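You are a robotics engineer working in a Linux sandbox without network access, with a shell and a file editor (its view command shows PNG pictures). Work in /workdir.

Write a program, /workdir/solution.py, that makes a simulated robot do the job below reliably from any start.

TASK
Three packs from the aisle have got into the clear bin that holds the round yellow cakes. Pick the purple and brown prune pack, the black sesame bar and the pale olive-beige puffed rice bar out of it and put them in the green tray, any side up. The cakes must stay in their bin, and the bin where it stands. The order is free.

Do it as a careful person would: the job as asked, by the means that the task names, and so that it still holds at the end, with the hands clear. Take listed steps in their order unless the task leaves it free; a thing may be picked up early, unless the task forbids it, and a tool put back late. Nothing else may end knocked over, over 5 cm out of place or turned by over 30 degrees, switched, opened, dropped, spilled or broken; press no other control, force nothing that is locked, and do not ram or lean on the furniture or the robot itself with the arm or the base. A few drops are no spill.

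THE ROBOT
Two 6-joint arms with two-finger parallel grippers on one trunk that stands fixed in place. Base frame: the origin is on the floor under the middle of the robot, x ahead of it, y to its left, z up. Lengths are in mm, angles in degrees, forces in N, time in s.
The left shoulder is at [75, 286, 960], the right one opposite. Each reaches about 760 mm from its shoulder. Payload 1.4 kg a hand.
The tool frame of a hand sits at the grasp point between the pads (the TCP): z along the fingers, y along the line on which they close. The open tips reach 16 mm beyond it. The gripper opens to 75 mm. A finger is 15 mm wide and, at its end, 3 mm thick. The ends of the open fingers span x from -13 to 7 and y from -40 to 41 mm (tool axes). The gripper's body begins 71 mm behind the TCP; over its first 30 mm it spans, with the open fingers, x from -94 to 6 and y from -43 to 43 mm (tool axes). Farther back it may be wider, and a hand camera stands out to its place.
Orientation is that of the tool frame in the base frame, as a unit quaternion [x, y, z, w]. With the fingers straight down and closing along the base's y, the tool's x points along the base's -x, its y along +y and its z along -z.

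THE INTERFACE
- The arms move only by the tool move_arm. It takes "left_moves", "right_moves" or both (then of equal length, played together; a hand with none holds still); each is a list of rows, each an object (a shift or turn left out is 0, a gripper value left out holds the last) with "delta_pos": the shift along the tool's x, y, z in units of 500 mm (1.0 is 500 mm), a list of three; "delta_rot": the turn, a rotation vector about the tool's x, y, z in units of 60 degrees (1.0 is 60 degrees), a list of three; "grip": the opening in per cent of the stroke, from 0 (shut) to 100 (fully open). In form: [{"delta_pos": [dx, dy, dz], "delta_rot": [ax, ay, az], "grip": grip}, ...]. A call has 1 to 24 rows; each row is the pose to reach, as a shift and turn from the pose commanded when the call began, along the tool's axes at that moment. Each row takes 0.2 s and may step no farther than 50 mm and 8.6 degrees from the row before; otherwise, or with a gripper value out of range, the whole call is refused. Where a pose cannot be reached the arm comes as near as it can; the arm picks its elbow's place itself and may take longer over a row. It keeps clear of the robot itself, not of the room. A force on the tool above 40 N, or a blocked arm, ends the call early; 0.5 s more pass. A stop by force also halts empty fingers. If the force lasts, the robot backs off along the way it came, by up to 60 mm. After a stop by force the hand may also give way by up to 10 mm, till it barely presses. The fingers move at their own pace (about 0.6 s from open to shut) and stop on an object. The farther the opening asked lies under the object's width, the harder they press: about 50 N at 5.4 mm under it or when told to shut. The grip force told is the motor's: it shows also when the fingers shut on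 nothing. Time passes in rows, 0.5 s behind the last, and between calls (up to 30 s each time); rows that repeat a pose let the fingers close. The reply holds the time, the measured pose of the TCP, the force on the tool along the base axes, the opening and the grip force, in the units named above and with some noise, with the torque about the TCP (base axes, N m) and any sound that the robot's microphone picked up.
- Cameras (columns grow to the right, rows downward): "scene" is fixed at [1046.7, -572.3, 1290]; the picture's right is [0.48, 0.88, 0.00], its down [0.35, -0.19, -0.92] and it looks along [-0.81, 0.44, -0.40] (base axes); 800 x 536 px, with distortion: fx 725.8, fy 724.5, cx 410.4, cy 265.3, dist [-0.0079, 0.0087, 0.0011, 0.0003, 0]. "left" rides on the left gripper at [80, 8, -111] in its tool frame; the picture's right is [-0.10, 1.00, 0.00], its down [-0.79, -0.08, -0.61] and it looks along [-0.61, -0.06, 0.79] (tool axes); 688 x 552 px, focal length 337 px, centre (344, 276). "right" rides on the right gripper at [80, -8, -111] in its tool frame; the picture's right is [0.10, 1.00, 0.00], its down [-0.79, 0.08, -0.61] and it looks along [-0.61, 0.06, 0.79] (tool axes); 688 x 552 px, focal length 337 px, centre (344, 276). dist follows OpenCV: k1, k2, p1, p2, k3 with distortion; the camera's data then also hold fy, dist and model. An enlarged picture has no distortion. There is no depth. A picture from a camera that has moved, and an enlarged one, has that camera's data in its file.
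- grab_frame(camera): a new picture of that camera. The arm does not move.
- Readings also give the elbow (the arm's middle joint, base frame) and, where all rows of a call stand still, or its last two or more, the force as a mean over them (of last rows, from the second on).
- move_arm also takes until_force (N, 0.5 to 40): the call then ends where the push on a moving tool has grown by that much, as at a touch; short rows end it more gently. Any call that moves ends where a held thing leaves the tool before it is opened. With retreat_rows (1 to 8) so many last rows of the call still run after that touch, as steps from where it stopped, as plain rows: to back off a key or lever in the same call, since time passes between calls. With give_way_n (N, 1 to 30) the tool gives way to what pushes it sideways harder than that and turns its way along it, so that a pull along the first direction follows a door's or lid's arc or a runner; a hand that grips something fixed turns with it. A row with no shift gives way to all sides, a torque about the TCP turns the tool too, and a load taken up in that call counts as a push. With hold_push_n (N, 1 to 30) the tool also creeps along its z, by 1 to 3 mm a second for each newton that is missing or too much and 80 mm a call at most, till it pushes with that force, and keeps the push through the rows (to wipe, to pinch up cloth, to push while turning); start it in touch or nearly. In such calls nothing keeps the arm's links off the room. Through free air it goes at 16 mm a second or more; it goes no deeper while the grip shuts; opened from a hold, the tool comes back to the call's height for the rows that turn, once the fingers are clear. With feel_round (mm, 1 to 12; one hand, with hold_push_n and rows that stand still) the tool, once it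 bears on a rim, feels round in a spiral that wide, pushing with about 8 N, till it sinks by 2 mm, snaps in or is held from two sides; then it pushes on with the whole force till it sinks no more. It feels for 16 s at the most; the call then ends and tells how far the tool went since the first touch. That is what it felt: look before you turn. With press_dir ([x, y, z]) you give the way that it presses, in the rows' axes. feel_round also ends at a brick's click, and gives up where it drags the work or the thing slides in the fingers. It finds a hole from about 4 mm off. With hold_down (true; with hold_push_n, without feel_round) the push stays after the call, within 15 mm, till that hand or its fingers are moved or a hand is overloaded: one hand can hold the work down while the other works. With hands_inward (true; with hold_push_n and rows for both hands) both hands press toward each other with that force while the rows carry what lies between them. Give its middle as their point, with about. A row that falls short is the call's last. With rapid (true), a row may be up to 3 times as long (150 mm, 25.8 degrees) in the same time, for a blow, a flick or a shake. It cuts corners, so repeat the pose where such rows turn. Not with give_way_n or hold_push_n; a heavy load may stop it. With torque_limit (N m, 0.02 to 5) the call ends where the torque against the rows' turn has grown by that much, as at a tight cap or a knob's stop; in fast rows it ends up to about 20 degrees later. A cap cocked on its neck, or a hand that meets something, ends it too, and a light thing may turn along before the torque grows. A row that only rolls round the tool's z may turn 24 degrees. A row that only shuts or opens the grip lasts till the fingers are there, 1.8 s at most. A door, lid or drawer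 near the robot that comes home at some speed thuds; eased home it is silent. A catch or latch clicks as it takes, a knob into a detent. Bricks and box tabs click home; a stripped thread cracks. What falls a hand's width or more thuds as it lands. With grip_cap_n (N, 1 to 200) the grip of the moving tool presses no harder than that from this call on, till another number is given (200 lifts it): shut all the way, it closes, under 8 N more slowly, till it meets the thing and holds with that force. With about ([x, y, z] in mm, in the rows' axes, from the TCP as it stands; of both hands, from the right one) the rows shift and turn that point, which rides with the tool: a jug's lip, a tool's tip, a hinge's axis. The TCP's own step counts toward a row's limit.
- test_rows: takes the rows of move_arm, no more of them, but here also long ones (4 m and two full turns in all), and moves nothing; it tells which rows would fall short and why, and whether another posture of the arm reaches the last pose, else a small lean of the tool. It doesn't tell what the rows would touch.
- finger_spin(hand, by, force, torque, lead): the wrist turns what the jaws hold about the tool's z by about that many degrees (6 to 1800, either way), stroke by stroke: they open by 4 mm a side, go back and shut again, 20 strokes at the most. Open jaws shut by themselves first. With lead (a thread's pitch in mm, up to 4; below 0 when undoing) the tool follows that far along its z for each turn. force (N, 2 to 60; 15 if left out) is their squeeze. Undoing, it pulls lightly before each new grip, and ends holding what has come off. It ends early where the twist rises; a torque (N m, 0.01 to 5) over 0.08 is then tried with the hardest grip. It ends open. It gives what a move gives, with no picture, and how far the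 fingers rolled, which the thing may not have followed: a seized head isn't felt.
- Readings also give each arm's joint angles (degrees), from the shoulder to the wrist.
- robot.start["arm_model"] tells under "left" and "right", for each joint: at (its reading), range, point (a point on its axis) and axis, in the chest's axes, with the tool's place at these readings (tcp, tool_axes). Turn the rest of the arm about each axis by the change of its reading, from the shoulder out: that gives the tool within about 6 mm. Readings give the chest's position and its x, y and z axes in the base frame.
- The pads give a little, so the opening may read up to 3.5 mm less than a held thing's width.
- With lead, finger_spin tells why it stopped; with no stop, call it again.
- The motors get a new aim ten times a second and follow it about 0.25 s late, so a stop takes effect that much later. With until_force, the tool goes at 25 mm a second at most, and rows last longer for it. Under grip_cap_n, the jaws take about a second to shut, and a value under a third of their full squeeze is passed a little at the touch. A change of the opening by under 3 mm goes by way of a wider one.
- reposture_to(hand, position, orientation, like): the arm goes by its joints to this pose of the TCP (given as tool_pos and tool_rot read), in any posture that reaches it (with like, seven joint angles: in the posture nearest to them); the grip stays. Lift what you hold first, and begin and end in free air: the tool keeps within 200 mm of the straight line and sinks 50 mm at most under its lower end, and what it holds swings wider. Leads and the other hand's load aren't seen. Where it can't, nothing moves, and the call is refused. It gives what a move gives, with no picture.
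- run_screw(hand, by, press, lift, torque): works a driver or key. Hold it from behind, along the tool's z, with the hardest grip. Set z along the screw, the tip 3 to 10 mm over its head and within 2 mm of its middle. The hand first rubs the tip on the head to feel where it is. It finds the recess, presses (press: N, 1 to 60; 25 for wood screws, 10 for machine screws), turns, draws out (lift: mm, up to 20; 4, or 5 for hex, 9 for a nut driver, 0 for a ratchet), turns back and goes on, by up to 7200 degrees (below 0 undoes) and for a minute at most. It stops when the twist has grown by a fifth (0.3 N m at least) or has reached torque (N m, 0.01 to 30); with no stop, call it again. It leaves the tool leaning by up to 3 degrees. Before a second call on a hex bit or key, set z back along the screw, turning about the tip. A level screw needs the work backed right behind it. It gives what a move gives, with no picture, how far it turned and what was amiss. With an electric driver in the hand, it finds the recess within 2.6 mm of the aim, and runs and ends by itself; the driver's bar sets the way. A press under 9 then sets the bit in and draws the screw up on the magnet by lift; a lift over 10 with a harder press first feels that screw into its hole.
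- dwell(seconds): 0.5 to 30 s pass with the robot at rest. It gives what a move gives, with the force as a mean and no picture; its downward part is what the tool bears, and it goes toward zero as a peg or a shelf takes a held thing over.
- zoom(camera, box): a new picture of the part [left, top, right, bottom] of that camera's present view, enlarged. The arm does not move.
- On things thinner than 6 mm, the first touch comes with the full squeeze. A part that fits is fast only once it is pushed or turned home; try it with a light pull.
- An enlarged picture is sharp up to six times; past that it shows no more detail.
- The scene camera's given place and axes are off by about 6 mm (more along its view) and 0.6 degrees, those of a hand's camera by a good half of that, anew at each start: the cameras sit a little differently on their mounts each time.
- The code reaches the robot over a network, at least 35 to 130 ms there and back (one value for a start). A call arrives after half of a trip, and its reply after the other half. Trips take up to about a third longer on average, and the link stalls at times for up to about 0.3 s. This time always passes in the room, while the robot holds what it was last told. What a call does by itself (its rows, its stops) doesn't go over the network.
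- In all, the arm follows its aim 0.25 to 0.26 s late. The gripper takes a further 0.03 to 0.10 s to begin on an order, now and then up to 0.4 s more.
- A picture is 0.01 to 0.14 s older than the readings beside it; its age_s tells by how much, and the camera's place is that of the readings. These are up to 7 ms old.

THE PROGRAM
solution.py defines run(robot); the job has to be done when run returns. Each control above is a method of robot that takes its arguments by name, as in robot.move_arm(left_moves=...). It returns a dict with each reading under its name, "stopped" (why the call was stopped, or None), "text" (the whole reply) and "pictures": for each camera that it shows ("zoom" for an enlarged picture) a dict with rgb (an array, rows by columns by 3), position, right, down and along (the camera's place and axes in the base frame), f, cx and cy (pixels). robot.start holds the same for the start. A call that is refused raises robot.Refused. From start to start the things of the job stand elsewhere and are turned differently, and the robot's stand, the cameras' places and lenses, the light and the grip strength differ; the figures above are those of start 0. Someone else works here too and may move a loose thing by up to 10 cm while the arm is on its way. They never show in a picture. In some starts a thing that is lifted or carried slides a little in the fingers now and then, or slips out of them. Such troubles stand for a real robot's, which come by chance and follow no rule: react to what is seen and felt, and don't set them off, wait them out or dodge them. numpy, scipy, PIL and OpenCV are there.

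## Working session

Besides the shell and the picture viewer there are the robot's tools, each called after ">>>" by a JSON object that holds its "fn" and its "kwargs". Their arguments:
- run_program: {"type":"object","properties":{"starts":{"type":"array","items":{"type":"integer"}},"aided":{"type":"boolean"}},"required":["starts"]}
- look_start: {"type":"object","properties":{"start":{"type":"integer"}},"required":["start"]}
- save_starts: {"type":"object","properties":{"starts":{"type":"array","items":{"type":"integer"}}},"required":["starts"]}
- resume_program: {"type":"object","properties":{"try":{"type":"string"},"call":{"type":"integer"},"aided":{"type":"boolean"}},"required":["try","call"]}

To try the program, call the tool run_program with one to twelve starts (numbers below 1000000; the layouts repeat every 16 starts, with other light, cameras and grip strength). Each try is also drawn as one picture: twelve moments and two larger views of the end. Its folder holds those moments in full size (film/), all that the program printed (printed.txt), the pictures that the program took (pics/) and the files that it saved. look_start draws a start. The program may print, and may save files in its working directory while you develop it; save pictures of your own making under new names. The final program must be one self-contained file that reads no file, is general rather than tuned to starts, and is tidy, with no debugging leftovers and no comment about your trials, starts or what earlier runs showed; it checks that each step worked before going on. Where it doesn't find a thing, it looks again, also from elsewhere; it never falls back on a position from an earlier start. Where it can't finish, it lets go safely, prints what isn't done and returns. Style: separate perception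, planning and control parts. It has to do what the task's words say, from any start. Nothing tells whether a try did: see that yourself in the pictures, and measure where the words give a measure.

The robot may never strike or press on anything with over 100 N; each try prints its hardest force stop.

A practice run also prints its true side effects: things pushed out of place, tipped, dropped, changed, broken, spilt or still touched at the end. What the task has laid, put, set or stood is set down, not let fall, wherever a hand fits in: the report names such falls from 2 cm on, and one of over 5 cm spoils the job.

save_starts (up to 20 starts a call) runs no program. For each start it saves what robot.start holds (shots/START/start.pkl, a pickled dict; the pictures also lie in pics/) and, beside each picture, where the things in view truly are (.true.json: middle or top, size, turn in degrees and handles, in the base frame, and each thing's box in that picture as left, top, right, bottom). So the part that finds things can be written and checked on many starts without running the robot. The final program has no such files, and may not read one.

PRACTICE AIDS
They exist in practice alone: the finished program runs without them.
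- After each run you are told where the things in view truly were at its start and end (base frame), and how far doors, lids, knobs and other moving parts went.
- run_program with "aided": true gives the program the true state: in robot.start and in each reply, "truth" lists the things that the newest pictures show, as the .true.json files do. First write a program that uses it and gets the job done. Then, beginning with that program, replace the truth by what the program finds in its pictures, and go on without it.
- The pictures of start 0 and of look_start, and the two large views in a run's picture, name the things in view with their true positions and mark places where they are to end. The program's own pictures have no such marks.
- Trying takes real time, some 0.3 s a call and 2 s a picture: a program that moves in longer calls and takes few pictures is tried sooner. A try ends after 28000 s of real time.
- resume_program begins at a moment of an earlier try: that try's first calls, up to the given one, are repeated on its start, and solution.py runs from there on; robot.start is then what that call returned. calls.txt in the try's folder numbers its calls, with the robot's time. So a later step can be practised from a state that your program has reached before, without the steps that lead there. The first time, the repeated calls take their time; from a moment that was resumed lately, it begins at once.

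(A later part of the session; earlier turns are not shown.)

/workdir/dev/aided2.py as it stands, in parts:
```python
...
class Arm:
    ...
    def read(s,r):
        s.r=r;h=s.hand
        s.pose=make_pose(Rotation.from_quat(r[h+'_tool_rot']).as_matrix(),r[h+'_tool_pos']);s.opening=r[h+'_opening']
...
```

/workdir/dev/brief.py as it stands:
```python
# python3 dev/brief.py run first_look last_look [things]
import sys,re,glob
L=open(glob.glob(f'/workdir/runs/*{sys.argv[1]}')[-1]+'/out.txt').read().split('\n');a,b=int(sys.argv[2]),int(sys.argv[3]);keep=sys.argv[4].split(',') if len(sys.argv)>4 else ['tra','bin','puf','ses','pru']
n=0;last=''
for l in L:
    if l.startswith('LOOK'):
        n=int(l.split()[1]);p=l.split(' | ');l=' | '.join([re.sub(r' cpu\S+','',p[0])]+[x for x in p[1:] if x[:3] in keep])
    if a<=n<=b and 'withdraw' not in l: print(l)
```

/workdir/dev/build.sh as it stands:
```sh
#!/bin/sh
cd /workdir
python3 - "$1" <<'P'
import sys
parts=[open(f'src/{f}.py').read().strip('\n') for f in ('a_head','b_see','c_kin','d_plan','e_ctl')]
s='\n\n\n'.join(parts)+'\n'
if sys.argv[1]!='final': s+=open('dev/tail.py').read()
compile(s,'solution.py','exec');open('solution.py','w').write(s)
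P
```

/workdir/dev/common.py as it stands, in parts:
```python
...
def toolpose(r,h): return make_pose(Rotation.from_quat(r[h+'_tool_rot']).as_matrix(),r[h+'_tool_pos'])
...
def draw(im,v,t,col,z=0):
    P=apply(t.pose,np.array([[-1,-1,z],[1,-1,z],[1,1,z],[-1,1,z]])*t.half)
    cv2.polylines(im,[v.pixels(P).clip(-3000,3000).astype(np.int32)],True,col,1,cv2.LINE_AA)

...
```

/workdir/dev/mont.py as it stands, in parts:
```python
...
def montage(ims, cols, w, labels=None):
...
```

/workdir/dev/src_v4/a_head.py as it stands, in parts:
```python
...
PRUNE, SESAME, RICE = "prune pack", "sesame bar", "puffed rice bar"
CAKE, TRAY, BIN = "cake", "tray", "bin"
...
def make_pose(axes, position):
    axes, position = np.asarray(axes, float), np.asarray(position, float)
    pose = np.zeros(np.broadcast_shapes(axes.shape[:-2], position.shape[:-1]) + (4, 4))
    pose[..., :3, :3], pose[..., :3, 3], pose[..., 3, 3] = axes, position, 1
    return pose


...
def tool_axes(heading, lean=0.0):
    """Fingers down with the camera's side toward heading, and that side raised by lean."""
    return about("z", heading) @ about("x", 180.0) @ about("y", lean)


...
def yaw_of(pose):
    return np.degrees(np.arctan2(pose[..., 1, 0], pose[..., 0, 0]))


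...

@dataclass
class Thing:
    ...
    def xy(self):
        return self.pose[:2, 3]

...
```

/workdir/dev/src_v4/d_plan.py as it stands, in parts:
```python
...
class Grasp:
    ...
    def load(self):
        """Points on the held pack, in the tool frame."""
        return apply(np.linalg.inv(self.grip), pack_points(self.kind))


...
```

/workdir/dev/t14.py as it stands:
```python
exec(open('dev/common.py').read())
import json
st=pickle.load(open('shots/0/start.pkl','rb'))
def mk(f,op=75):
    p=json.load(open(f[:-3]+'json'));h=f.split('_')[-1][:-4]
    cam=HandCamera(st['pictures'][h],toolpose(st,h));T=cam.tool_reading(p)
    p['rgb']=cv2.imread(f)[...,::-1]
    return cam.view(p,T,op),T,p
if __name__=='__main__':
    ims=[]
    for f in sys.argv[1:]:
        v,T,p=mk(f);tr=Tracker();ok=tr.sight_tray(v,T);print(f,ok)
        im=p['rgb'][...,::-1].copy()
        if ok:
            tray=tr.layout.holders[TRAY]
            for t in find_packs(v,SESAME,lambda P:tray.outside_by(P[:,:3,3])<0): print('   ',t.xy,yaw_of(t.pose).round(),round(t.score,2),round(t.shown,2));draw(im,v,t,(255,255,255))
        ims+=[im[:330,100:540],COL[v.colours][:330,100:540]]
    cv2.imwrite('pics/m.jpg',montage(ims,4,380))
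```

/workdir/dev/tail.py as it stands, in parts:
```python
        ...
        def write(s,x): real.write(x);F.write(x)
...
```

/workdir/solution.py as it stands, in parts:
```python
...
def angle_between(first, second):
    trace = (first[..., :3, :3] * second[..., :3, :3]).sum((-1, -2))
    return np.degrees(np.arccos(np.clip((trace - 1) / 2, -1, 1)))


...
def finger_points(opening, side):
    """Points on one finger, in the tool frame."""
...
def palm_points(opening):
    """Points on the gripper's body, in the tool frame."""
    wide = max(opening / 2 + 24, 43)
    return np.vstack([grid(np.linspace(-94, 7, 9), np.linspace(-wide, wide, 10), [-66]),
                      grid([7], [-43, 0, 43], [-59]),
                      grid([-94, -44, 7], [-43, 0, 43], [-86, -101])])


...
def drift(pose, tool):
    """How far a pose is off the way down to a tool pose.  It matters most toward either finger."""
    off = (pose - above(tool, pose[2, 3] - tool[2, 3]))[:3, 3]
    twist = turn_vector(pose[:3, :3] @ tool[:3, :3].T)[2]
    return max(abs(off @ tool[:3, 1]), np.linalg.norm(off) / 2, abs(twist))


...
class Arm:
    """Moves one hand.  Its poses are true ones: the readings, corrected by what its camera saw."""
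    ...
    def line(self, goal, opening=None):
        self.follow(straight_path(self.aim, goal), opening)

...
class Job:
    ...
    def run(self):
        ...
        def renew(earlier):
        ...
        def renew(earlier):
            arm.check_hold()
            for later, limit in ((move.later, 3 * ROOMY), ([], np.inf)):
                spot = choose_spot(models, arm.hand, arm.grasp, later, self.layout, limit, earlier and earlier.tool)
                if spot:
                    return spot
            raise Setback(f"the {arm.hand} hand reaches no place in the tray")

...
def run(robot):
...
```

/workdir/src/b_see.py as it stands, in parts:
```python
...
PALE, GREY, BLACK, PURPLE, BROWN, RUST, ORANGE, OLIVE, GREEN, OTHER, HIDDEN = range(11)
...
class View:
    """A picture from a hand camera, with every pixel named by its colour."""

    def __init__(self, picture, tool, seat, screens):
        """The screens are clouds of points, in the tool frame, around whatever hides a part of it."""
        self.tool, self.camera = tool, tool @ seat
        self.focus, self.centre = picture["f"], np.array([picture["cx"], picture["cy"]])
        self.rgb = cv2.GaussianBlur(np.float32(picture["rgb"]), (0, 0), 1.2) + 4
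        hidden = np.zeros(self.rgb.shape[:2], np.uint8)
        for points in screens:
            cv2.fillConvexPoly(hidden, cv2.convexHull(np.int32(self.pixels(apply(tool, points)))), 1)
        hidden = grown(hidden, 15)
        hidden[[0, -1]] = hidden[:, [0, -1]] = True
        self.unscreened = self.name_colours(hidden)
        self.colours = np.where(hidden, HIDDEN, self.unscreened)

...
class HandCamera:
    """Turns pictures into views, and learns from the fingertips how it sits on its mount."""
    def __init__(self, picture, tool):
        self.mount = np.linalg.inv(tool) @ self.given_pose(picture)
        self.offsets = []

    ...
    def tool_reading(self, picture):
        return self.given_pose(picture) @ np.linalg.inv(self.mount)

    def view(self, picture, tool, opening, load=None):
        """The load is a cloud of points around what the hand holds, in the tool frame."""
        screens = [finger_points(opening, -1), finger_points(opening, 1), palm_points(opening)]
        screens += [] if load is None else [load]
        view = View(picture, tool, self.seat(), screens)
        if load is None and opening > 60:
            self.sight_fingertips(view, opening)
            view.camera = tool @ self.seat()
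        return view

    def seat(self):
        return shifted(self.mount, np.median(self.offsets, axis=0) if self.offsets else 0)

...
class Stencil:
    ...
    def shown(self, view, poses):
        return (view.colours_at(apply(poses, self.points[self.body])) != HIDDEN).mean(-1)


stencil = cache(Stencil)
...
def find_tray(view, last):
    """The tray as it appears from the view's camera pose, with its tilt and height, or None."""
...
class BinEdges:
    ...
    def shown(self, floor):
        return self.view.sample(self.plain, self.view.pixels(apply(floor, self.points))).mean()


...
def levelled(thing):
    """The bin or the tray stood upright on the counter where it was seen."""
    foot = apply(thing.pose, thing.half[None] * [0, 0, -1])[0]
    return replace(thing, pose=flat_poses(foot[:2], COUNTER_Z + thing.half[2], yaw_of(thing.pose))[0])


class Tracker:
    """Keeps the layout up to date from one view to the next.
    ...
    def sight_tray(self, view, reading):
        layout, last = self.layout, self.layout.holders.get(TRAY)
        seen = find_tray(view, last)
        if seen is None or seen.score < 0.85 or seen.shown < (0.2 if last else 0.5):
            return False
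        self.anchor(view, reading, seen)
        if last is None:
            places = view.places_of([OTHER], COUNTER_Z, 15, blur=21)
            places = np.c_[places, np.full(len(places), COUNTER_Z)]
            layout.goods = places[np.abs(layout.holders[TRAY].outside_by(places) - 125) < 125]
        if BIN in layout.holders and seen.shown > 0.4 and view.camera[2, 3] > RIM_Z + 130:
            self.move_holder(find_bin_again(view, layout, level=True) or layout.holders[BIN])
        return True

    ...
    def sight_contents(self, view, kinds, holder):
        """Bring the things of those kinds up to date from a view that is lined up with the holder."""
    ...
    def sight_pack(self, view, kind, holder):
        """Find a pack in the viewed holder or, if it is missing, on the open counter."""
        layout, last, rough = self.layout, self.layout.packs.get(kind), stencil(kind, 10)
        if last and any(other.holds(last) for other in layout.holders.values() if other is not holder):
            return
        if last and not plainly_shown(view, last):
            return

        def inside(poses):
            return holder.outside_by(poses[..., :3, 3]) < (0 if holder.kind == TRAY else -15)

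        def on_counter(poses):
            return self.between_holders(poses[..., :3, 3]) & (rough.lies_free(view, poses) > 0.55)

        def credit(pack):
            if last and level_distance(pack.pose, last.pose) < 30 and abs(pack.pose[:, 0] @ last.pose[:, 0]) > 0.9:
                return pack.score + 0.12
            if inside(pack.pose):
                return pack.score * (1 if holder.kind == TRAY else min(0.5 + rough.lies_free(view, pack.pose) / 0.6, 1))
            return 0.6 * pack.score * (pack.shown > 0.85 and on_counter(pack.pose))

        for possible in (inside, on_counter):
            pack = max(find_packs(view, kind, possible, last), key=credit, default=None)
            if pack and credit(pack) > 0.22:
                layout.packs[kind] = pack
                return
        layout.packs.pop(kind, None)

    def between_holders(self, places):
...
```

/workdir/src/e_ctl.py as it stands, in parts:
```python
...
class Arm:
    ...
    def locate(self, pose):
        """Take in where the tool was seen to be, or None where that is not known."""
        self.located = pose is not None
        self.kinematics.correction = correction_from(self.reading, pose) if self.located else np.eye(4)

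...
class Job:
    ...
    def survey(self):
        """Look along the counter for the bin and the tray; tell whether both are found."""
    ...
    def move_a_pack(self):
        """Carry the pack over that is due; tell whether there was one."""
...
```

>>> {"fn": "run_program", "kwargs": {"starts": [107]}}

```text
start 107: the program ran to its end; ended at 377 s after 211 calls; force stops 0; side effects: none; picture: runs/021_start107/film.png
truly, at the start (base frame, mm): prune pack middle [515.0, -160.0, 815.0], turned -90.0 degrees; returns tray middle [435.0, 196.0, 815.0], turned 119.0 degrees; sesame bar middle [519.0, -56.0, 814.0], turned -90.0 degrees; puffed rice bar middle [415.0, -65.0, 818.0], turned -90.0 degrees; egg yolk cake bin middle [499.0, -110.0, 862.0], turned -90.0 degrees; egg cake pack middle [410.0, -170.0, 819.0], turned 0.0 degrees; bayberry sachet middle [640.0, -412.0, 849.0], turned 173.0 degrees; ginger biscuit pack middle [639.0, 84.0, 834.0], turned -91.0 degrees; ginger biscuit pack middle [656.0, 189.0, 878.0], turned -88.0 degrees; bayberry sachet middle [653.0, -417.0, 825.0], turned -91.0 degrees; ginger biscuit pack middle [641.0, 190.0, 833.0], turned -91.0 degrees
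truly, at the end (base frame, mm): prune pack middle [394.0, 211.0, 816.0]; returns tray middle [435.0, 200.0, 815.0], turned 119.0 degrees; sesame bar middle [460.0, 240.0, 814.0]; puffed rice bar middle [437.0, 133.0, 815.0]; egg cake pack middle [410.0, -170.0, 819.0], turned 0.0 degrees; egg yolk cake bin middle [499.0, -110.0, 862.0], turned -90.0 degrees; bayberry sachet middle [640.0, -412.0, 849.0], turned 173.0 degrees; matcha wafer pack middle [635.0, 431.0, 830.0], turned -89.0 degrees; matcha wafer pack middle [656.0, 424.0, 869.0], turned -96.0 degrees; matcha wafer pack middle [640.0, 325.0, 831.0], turned -89.0 degrees; bayberry sachet middle [666.0, -301.0, 880.0], turned 61.0 degrees; bayberry sachet middle [653.0, -417.0, 825.0], turned -91.0 degrees; bayberry sachet middle [663.0, -316.0, 846.0], turned -149.0 degrees; bayberry sachet middle [689.0, -284.0, 897.0], turned -92.0 degrees; matcha wafer pack middle [671.0, 431.0, 831.0], turned -89.0 degrees; matcha wafer pack middle [674.0, 324.0, 831.0], turned -89.0 degrees
truly, parts that move: top middle bench drawer slides from 0 (shut) to 400 (open) mm: 0 at the start, 0 to 0 on the way, 0 at the end; top left bench drawer slides from 0 (shut) to 400 (open) mm: 0 at the start, 0 to 0 on the way, 0 at the end
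Setback: the prune pack is not where it was
t=377 calls=211 looks=41
```

```bash
cd /workdir && sh dev/build.sh final && python3 dev/brief.py 021_start107 20 40 ses | grep -E "LOOK|MOVE|plan" | cut -c1-130 | tail -32
```

```text
LOOK 23 #116 tray corr[-9 20 2][2 -2 1] | ses[381 233]131 s0.53/1.0
     plan [383 231 822] head 131 lean 20 roll 0 cost 3 drift 3
LOOK 24 #130 tray corr[-7 15 3][-1 -0 1]
     plan [455 258 822] head 131 lean 19 roll 1 cost 24 drift 7
LOOK 25 #133 tray corr[-7 19 4][-1 -1 1]
     plan [455 258 823] head 132 lean 18 roll 2 cost 22 drift 4
LOOK 26 #135 tray corr[-6 18 4][-0 -2 1]
     plan [456 258 824] head 132 lean 17 roll 3 cost 22 drift 0
LOOK 27 #150 tray corr[-7 23 4][-2 -0 1] | ses[456 258]136 s0.51/1.0
MOVE right prune pack grasp 8 op 75.0 spot 19 [375 230] 0
LOOK 28 #153 bin corr[-20 -22 -1][-1 3 -1] | ses[456 258]136 s0.51/1.0
     plan [495 -166 826] head -94 lean 15 roll -7 cost 10 drift 17
LOOK 29 #156 bin corr[-15 -21 1][-1 4 -1] | ses[456 258]136 s0.51/1.0
     plan [494 -168 826] head -95 lean 15 roll -7 cost 11 drift 6
LOOK 30 #158 bin corr[-8 -22 -1][-1 7 -2] | ses[456 258]136 s0.51/1.0
LOOK 31 #161 bin corr[-13 -24 -2][-2 5 -1] | ses[456 258]136 s0.51/1.0
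MOVE right prune pack grasp 14 op 75.0 spot 21 [375 230] 0
LOOK 32 #164 bin corr[-21 -16 2][-0 3 -2] | ses[456 258]136 s0.51/1.0
     plan [509 -81 822] head 87 lean 15 roll 0 cost 14 drift 18
LOOK 33 #167 bin corr[-20 -20 1][-2 2 -1] | ses[456 258]136 s0.51/1.0
     plan [507 -83 822] head 87 lean 15 roll 0 cost 13 drift 6
LOOK 34 #169 bin corr[-19 -19 -1][-1 2 -2] | ses[456 258]136 s0.51/1.0
     plan [506 -77 822] head 88 lean 15 roll 0 cost 17 drift 4
LOOK 35 #184 tray corr[-11 -5 -11][-1 -1 0] | ses[456 258]136 s0.51/1.0
     plan [376 225 828] head 138 lean 20 roll 20 cost 20 drift 6
LOOK 36 #186 tray corr[-5 2 -12][-3 1 0] | ses[456 258]136 s0.51/1.0
     plan [376 226 827] head 136 lean 19 roll 16 cost 13 drift 7
LOOK 37 #188 tray corr[-2 1 -11][-3 2 0] | ses[456 258]136 s0.51/1.0
     plan [376 226 827] head 136 lean 19 roll 16 cost 10 drift 1
LOOK 38 #204 tray corr[-4 3 -11][-4 2 1] | ses[456 259]137 s0.44/1.0
LOOK 39 #206 bin corr[-22 12 3][2 3 -0] | ses[456 259]137 s0.44/1.0
LOOK 40 #210 tray corr[-3 25 6][-1 2 1] | ses[456 257]134 s0.49/1.0
```

```bash
cd /workdir && export OMP_NUM_THREADS=1 OPENBLAS_NUM_THREADS=1 && cat > dev/t15.py <<'P'
__name__='x';exec(open('dev/t14.py').read())
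ims=[]
for slide in (0,-12):
    v,T,p=mk('runs/020_start107/pics/159_right.png');tr=Tracker();tr.sight_tray(v,T);tr.sight_contents(v,[SESAME,RICE],tr.layout.holders[TRAY])
    g=Grasp(PRUNE,T,make_pose(tool_axes(0,20),[slide,0,7]),75,0)
    for n in (186,188,191,193,196,200,202):
        f=f'runs/020_start107/pics/{n}_right.png';p=json.load(open(f[:-3]+'json'));p['rgb']=cv2.imread(f)[...,::-1]
        cam=HandCamera(st['pictures']['right'],toolpose(st,'right'));T=cam.tool_reading(p);v=cam.view(p,T,8,g.load())
        ok=tr.sight_tray(v,T);last=tr.layout.packs.get(SESAME)
        sh=last and round(stencil(SESAME,10).shown(v,last.pose),2)
        tr.sight_contents(v,[SESAME,RICE],tr.layout.holders[TRAY]);t=tr.layout.packs.get(SESAME)
        print(slide,n,ok,'shown before',sh,'->',t and (t.xy.round(),yaw_of(t.pose).round(),round(t.score,2),round(t.shown,2)))
        if slide==0 and n in(186,188,193):
            im=p['rgb'][...,::-1].copy();im[v.colours==HIDDEN]//=2
            if t: draw(im,v,t,(255,255,255))
            ims.append(im[:330,100:540])
cv2.imwrite('pics/m.jpg',montage(ims,3,380))
P
python3 dev/t15.py
```

```text
0 186 True shown before 0.23 -> (array([446., 253.]), np.float64(126.0), np.float64(0.5), np.float64(1.0))
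0 188 True shown before 0.02 -> (array([446., 253.]), np.float64(126.0), np.float64(0.5), np.float64(1.0))
0 191 True shown before 0.0 -> (array([446., 253.]), np.float64(126.0), np.float64(0.5), np.float64(1.0))
0 193 True shown before 0.1 -> (array([446., 253.]), np.float64(126.0), np.float64(0.5), np.float64(1.0))
0 196 True shown before 0.25 -> (array([446., 253.]), np.float64(126.0), np.float64(0.5), np.float64(1.0))
0 200 True shown before 0.1 -> (array([446., 253.]), np.float64(126.0), np.float64(0.5), np.float64(1.0))
0 202 True shown before 0.03 -> (array([446., 253.]), np.float64(126.0), np.float64(0.5), np.float64(1.0))
-12 186 True shown before 0.0 -> (array([446., 253.]), np.float64(126.0), np.float64(0.5), np.float64(1.0))
-12 188 True shown before 0.02 -> (array([446., 253.]), np.float64(126.0), np.float64(0.5), np.float64(1.0))
-12 191 True shown before 0.0 -> (array([446., 253.]), np.float64(126.0), np.float64(0.5), np.float64(1.0))
-12 193 True shown before 0.08 -> (array([446., 253.]), np.float64(126.0), np.float64(0.5), np.float64(1.0))
-12 196 True shown before 0.25 -> (array([446., 253.]), np.float64(126.0), np.float64(0.5), np.float64(1.0))
-12 200 True shown before 0.0 -> (array([446., 253.]), np.float64(126.0), np.float64(0.5), np.float64(1.0))
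-12 202 True shown before 0.0 -> (array([446., 253.]), np.float64(126.0), np.float64(0.5), np.float64(1.0))
```

View /workdir/pics/m.jpg

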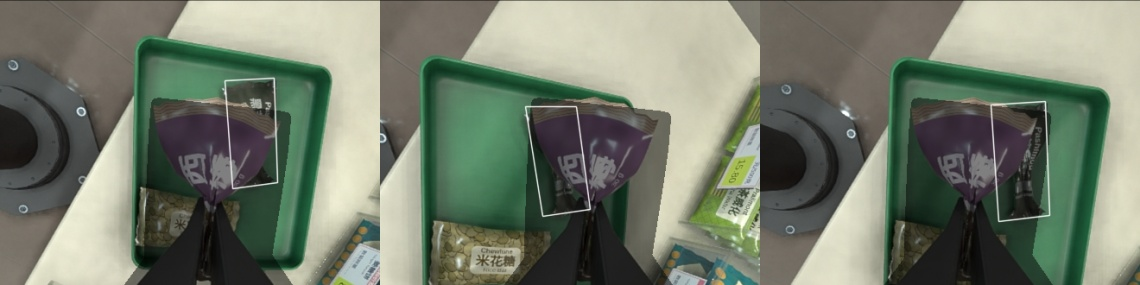

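```bash
cd /workdir && export OMP_NUM_THREADS=1 OPENBLAS_NUM_THREADS=1 && python3 - <<'P'
import glob,re
n=0
for f in sorted(glob.glob('runs/01[2-7]_*/out.txt')+glob.glob('runs/021_*/out.txt')):
    ys=[(int(l.split()[1]),int(m.group(1))) for l in open(f) if l.startswith('LOOK') and (m:=re.search(r'tra\[.*?\](-?\d+)',l))]
    n+=1;j=[(b[0],a[1],b[1]) for a,b in zip(ys,ys[1:]) if abs((a[1]-b[1]+180)%360-180)>8]
    if j: print(f,j)
print(n,'logs')
P
cat > dev/t16.py <<'P'
__name__='x';exec(open('dev/t14.py').read())
_refine=refine;OUT=[]
def refine(*a):
    r=_refine(*a);OUT.append(r);return r
last=None
for n,h,kind,op in ((11,'left',None,75),(110,'left',None,75),(138,'right',SESAME,8),(142,'right',SESAME,8),(144,'right',SESAME,8),(159,'right',None,75),(186,'right',PRUNE,8),(188,'right',PRUNE,8),(191,'right',PRUNE,8),(193,'right',PRUNE,8),(196,'right',PRUNE,8)):
    f=glob.glob(f'runs/020_start107/pics/{n:03d}_{h}.png') or sorted(glob.glob('runs/020_start107/pics/*_left.png'))[1:2];f=f[0]
    p=json.load(open(f[:-3]+'json'));p['rgb']=cv2.imread(f)[...,::-1]
    cam=HandCamera(st['pictures'][h],toolpose(st,h));T=cam.tool_reading(p)
    v=cam.view(p,T,op,kind and Grasp(kind,T,make_pose(tool_axes(0,15),[0,0,7]),75,0).load())
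    OUT.clear();t=find_tray(v,last);last=last or levelled(t)
    print(n,T[:3,3].round(),yaw_of(T).round(),t.xy.round(),round(t.score,2),round(t.shown,2),[(int(yaw_of(P)),round(r,1)) for P,r in OUT])
P
python3 dev/t16.py | sed 's/np.float64//g'
```

```text
runs/014_start2/out.txt [(36, 86, 163), (44, 168, 79), (57, 79, 97)]
runs/021_start107/out.txt [(14, -65, -154), (15, -154, 116)]
57 logs
11 [ 478.  181. 1061.] -96.0 [450. 197.] 1.0 0.66 [(-64, (-3.9)), (24, (-52.0))]
110 [462. 156. 991.] -161.0 [442. 197.] 1.0 0.72 [(-65, (-4.2))]
138 [ 443.  169. 1002.] 124.0 [440. 224.] 1.0 0.62 [(-64, (-6.6)), (-153, (-45.6))]
142 [440. 204. 931.] 126.0 [432. 220.] 1.0 0.5 [(-64, (-5.5)), (-153, (-34.1))]
144 [436. 222. 893.] 125.0 [431. 219.] 1.0 0.59 [(-63, (-4.8)), (-153, (-32.2))]
159 [ 432.  201. 1020.] 126.0 [440. 223.] 1.0 0.84 [(-64, (-8.7)), (-154, (-56.9))]
186 [398. 163. 994.] 121.0 [441. 217.] 0.97 0.75 [(-63, (-12.2)), (-154, (-51.7))]
188 [430. 196. 986.] 128.0 [437. 221.] 1.0 0.56 [(-64, (-4.7)), (-154, (-23.0))]
191 [ 399.  178. 1026.] 125.0 [438. 219.] 0.97 0.47 [(-63, (-9.1))]
193 [397. 186. 957.] 121.0 [438. 218.] 1.0 0.72 [(-63, (-7.7)), (26, (-47.2))]
196 [ 441.  180. 1022.] 130.0 [437. 222.] 1.0 0.53 [(-64, (-5.6))]
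```

>>> {"fn": "save_starts", "kwargs": {"starts": [107]}}

```text
shots/107: start.pkl, pics/000_scene.true.json, pics/000_right.true.json, pics/000_left.true.json
```

```bash
cd /workdir && export OMP_NUM_THREADS=1 OPENBLAS_NUM_THREADS=1 && cat > dev/rerun.py <<'P'
# python3 dev/rerun.py RUN START FIRST: feed the recorded pictures of a try without logs to solution.py
import sys,glob,json,pickle
exec(open('solution.py').read())
run_dir,start,first=sys.argv[1],sys.argv[2],int(sys.argv[3])
st=pickle.load(open(f'shots/{start}/start.pkl','rb'));fs=sorted(glob.glob(f'runs/{run_dir}/pics/*.png'))[3:]
class R:
    start=st;Refused=KeyError
    def grab_frame(s,camera):
        f=s.f=fs.pop(0);assert camera in f,f
        p=json.load(open(f[:-3]+'json'));p['rgb']=cv2.imread(f)[...,::-1];return {'pictures':{camera:p}}
def send(s,commands,opening,**k):
    s.command=s.reading=commands[-1]
    if opening is not None: s.opening=opening or (24 if s.grasp.kind==RICE else 5)
Arm.send=send;Arm.land=lambda s,tool,opening=None:s.line(tool,opening)
look=Job.look;r=R();N=lambda:int(r.f.split('/')[-1][:3])
def look2(j,*a):
    look(j,*a);L=j.layout
    if N()>=first: print(N(),a[0].located,' | '.join(f'{t.kind[:3]} {t.xy.round()} {yaw_of(t.pose):.0f} s{t.score:.2f}/{t.shown:.1f}' for t in [*L.holders.values(),*L.packs.values()]))
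Job.look=look2;ap=Job.approach
def ap2(j,arm,plan,renew):
    def r2(p):
        p=renew(p)
        if N()>=first: print('     plan',p.tool[:3,3].round(),f'head {yaw_of(p.tool):.0f} cost {p.cost:.0f} drift {drift(arm.pose,p.tool):.0f}')
        return p
    return ap(j,arm,plan,r2)
Job.approach=ap2
if __name__=='__main__': run(r)
P
python3 dev/rerun.py 020_start107 107 159 2>&1 | tail -32 | cut -c1-190
```

```text
196 True bin [ 495. -115.] -3 s0.58/0.4 | tra [447. 189.] -65 s1.00/0.7 | ses [539. -74.] 71 s0.23/1.0 | pru [ 504. -167.] -92 s0.71/1.0 | puf [454. 127.] 20 s0.69/1.0
     plan [ 504. -178.  821.] head -92 cost 8 drift 169
200 True bin [ 495. -115.] -3 s0.58/0.4 | tra [447. 189.] -65 s1.00/0.7 | ses [539. -74.] 71 s0.23/1.0 | pru [ 504. -167.] -92 s0.71/1.0 | puf [454. 127.] 20 s0.69/1.0
     plan [ 504. -178.  821.] head -92 cost 8 drift 178
202 True bin [ 495. -115.] -3 s0.58/0.4 | tra [447. 189.] -65 s1.00/0.7 | ses [539. -74.] 71 s0.23/1.0 | pru [ 504. -167.] -92 s0.71/1.0 | puf [454. 127.] 20 s0.69/1.0
     plan [ 504. -178.  821.] head -92 cost 8 drift 191
220 True bin [ 495. -115.] -3 s0.58/0.4 | tra [447. 189.] -65 s1.00/0.7 | ses [539. -74.] 71 s0.23/1.0 | pru [ 504. -167.] -92 s0.71/1.0 | puf [454. 127.] 20 s0.69/1.0
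     plan [ 504. -178.  821.] head -92 cost 8 drift 181
222 True bin [ 495. -115.] -3 s0.58/0.4 | tra [447. 189.] -65 s1.00/0.7 | ses [539. -74.] 71 s0.14/1.0 | puf [454. 127.] 20 s0.69/1.0
Setback: the prune pack is not where it was
Traceback (most recent call last):
  File "/workdir/dev/rerun.py", line 27, in <module>
    if __name__=='__main__': run(r)
                             ~~~^^^
  File "<string>", line 1588, in run
  File "<string>", line 1370, in run
  File "<string>", line 1453, in move_a_pack
  File "<string>", line 1459, in carry_out
  File "<string>", line 1519, in pick
  File "<string>", line 1507, in approach_pack
  File "/workdir/dev/rerun.py", line 25, in ap2
    return ap(j,arm,plan,r2)
  File "<string>", line 1481, in approach
  File "/workdir/dev/rerun.py", line 17, in look2
    look(j,*a);L=j.layout
    ~~~~^^^^^^
  File "<string>", line 1405, in look
  File "<string>", line 1247, in view
  File "/workdir/dev/rerun.py", line 9, in grab_frame
    f=s.f=fs.pop(0);assert camera in f,f
                           ^^^^^^^^^^^
AssertionError: runs/020_start107/pics/227_left.png
```

```bash
cd /workdir && export OMP_NUM_THREADS=1 OPENBLAS_NUM_THREADS=1 && cat > dev/t17.py <<'P'
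import sys;sys.argv=['','020_start107','107','159'];__name__='x';exec(open('dev/rerun.py').read().replace("@dataclass","@dataclass")) if False else None
P
cat > dev/t17.py <<'P'
import sys;sys.argv=['','020_start107','107','159']
exec(open('dev/rerun.py').read().replace("if __name__=='__main__': run(r)",""))
def skip(n):
    while int(fs[0].split('/')[-1][:3])<n: fs.pop(0)
j=Job(r);j.survey();L,Rt=j.arms['left'],j.arms['right']
j.layout.packs.pop(RICE);skip(110);L.locate(None);j.look(L,[TRAY])
for _ in range(3): j.look(Rt,[BIN])
j.layout.packs.pop(SESAME);skip(159);Rt.locate(None);j.look(Rt,[TRAY]);Rt.command=Rt.reading
try: j.move_a_pack()
except Exception as e: print('END',repr(e))
P
python3 dev/t17.py 2>&1 | sed 's/bin \[[^|]*| //' | tail -32 | cut -c1-170
```

```text
159 True tra [447. 189.] -65 s1.00/0.7 | pru [ 503. -171.] -95 s0.82/1.0 | puf [454. 129.] 23 s0.69/1.0 | ses [454. 232.] 125 s0.50/1.0
163 True tra [447. 189.] -65 s1.00/0.7 | pru [ 502. -171.] -92 s0.76/1.0 | puf [454. 129.] 23 s0.69/1.0 | ses [454. 232.] 125 s0.50/1.0
     plan [ 501. -168.  826.] head -94 cost 12 drift 7
166 True tra [447. 189.] -65 s1.00/0.7 | pru [ 503. -170.] -92 s0.71/1.0 | puf [454. 129.] 23 s0.69/1.0 | ses [454. 232.] 125 s0.50/1.0
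     plan [ 502. -167.  826.] head -94 cost 10 drift 2
169 True tra [447. 189.] -65 s1.00/0.7 | pru [ 502. -170.] -92 s0.72/1.0 | puf [454. 129.] 23 s0.69/1.0 | ses [454. 232.] 125 s0.50/1.0
     plan [ 501. -167.  826.] head -93 cost 11 drift 2
186 False tra [447. 189.] -65 s1.00/0.7 | puf [454. 129.] 23 s0.69/1.0 | ses [454. 232.] 125 s0.50/1.0
188 True tra [447. 189.] -65 s1.00/0.7 | puf [454. 129.] 23 s0.69/1.0 | ses [454. 232.] 125 s0.50/1.0
     plan [397. 196. 835.] head 137 cost 33 drift 36
191 True tra [447. 189.] -65 s1.00/0.7 | puf [454. 129.] 23 s0.69/1.0 | ses [454. 232.] 125 s0.50/1.0
     plan [397. 196. 836.] head 137 cost 24 drift 13
193 True tra [447. 189.] -65 s1.00/0.7 | puf [454. 129.] 23 s0.69/1.0 | ses [454. 232.] 125 s0.50/1.0
     plan [397. 197. 835.] head 136 cost 22 drift 14
196 True tra [447. 189.] -65 s1.00/0.7 | puf [454. 129.] 23 s0.69/1.0 | ses [454. 232.] 125 s0.50/1.0
     plan [398. 199. 833.] head 135 cost 19 drift 37
200 True tra [447. 189.] -65 s1.00/0.7 | puf [454. 129.] 23 s0.69/1.0 | ses [454. 232.] 125 s0.50/1.0
     plan [398. 197. 834.] head 136 cost 20 drift 33
202 True tra [447. 189.] -65 s1.00/0.7 | puf [454. 129.] 23 s0.69/1.0 | ses [454. 232.] 125 s0.50/1.0
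     plan [398. 198. 833.] head 135 cost 19 drift 28
220 True tra [447. 189.] -65 s1.00/0.7 | puf [454. 129.] 23 s0.69/1.0 | ses [454. 232.] 125 s0.50/1.0
     plan [398. 199. 833.] head 135 cost 18 drift 30
222 True tra [447. 189.] -65 s1.00/0.7 | puf [454. 129.] 23 s0.69/1.0 | ses [454. 232.] 125 s0.50/1.0
     plan [398. 199. 833.] head 135 cost 17 drift 178
END AssertionError('runs/020_start107/pics/227_left.png')
```

```bash
cd /workdir && python3 dev/brief.py 021_start107 12 16 tra | grep -E "LOOK" | cut -c1-120; for a in "35 37" "43 45"; do python3 dev/brief.py 014_start2 $a tra | grep LOOK | cut -c1-120; done
```

```text
LOOK 12 #65 bin corr[-16 -21 -4][0 4 -2] | tra[444 188]-65 s1.00/0.7
LOOK 13 #67 bin corr[-17 -17 -2][-1 3 -2] | tra[444 188]-65 s1.00/0.7
LOOK 14 #81 tray corr[-0 -0 16][-2 2 0] | tra[436 240]-154 s0.86/0.8
LOOK 15 #83 tray corr[0 0 -21][-2 5 0] | tra[428 217]116 s1.00/0.5
LOOK 16 #86 tray corr[5 -13 -18][1 4 0] | tra[428 217]116 s1.00/0.5
LOOK 35 #195 tray UNSIGHTED corr[-6 -7 3][2 -1 0] | tra[486 154]86 s0.99/0.8 E[-16 -115]15
LOOK 36 #197 tray corr[0 -0 -22][11 3 -0] | tra[517 262]163 s0.85/0.2 E[4 -7]-88
LOOK 37 #200 tray UNSIGHTED corr[0 -0 -22][11 3 -0] | tra[517 262]163 s0.85/0.2 E[13 -57]-89
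LOOK 43 #229 tray corr[-4 29 30][3 1 -0] | tra[519 318]168 s0.93/0.2 E[8 55]89
LOOK 44 #231 tray corr[0 -0 5][2 1 0] | tra[517 263]79 s0.97/0.8 E[6 -0]0
LOOK 45 #233 tray corr[6 -1 5][3 1 1] | tra[517 263]79 s0.97/0.8 E[6 -0]0
```

```bash
cd /workdir && export OMP_NUM_THREADS=1 OPENBLAS_NUM_THREADS=1 && python3 - <<'P'
import glob,re
S=sorted(float(m.group(1)) for f in glob.glob('runs/0[12]*/out.txt') if (m:=re.search(r'tra\[.*?\]-?\d+ s([\d.]+)',open(f).read())))
print('first tray sightings',len(S),S[:6])
def sub(p,old,new):
    s=open(p).read();assert s.count(old)==1,old;open(p,'w').write(s.replace(old,new))
B='src/b_see.py'
sub(B,'''        if seen is None or seen.score < 0.85 or seen.shown < (0.2 if last else 0.5):
            return False
''','''        if seen is None:
            return False
        familiar = last and angle_between(seen.pose, last.pose) < 45       # nearly square, it may also fit crosswise
        if seen.score < (0.85 if familiar else 0.93) or seen.shown < (0.2 if familiar else 0.5):
            return False
''')
sub(B,'''    def __init__(self, picture, tool, seat, screens):
        """The screens are clouds of points, in the tool frame, around whatever hides a part of it."""
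        self.tool, self.camera = tool, tool @ seat
''','''    def __init__(self, picture, tool, seat, opening, load):
        """The hand hides a part of it, and so does its load: a cloud of points in the tool frame, or None."""
        self.tool, self.camera, self.loaded = tool, tool @ seat, load is not None
''')
sub(B,'''        for points in screens:
''','''        hand = [finger_points(opening, -1), finger_points(opening, 1), palm_points(opening)]
        for points in [*hand, load] if self.loaded else hand:
''')
sub(B,'''        """The load is a cloud of points around what the hand holds, in the tool frame."""
        screens = [finger_points(opening, -1), finger_points(opening, 1), palm_points(opening)]
        screens += [] if load is None else [load]
        view = View(picture, tool, self.seat(), screens)
        if load is None and opening > 60:
''','''        view = View(picture, tool, self.seat(), opening, load)
        if not view.loaded and opening > 60:
''')
sub(B,'''        """Find a pack in the viewed holder or, if it is missing, on the open counter."""
''','''        """Find a pack in the viewed holder or, if it is missing, on the open counter.

        A held pack may hide more than it should, so a view past it counts only where it is clear.
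        """
''')
sub(B,'''            if pack and credit(pack) > 0.22:
                layout.packs[kind] = pack
                return
        layout.packs.pop(kind, None)
''','''            if pack and credit(pack) > (0.5 if view.loaded else 0.22):
                layout.packs[kind] = pack
                return
        if not view.loaded:
            layout.packs.pop(kind, None)
''')
P
sh dev/build.sh final && awk 'length>120' solution.py | wc -l && cp solution.py dev/final_v3.py && md5sum solution.py && python3 dev/t17.py 2>&1 | sed 's/bin \[[^|]*| //' | sed -n '8,10p' | cut -c1-150
```

```text
first tray sightings 63 [0.96, 0.97, 0.97, 0.97, 0.97, 0.97]
0
8a058ed6c6abeac1a317f8dbac3165ae  solution.py
186 False tra [447. 189.] -65 s1.00/0.7 | puf [454. 129.] 23 s0.69/1.0 | ses [454. 232.] 125 s0.50/1.0
188 True tra [447. 189.] -65 s1.00/0.7 | puf [454. 129.] 23 s0.69/1.0 | ses [454. 232.] 125 s0.50/1.0
     plan [397. 196. 835.] head 137 cost 33 drift 36
```

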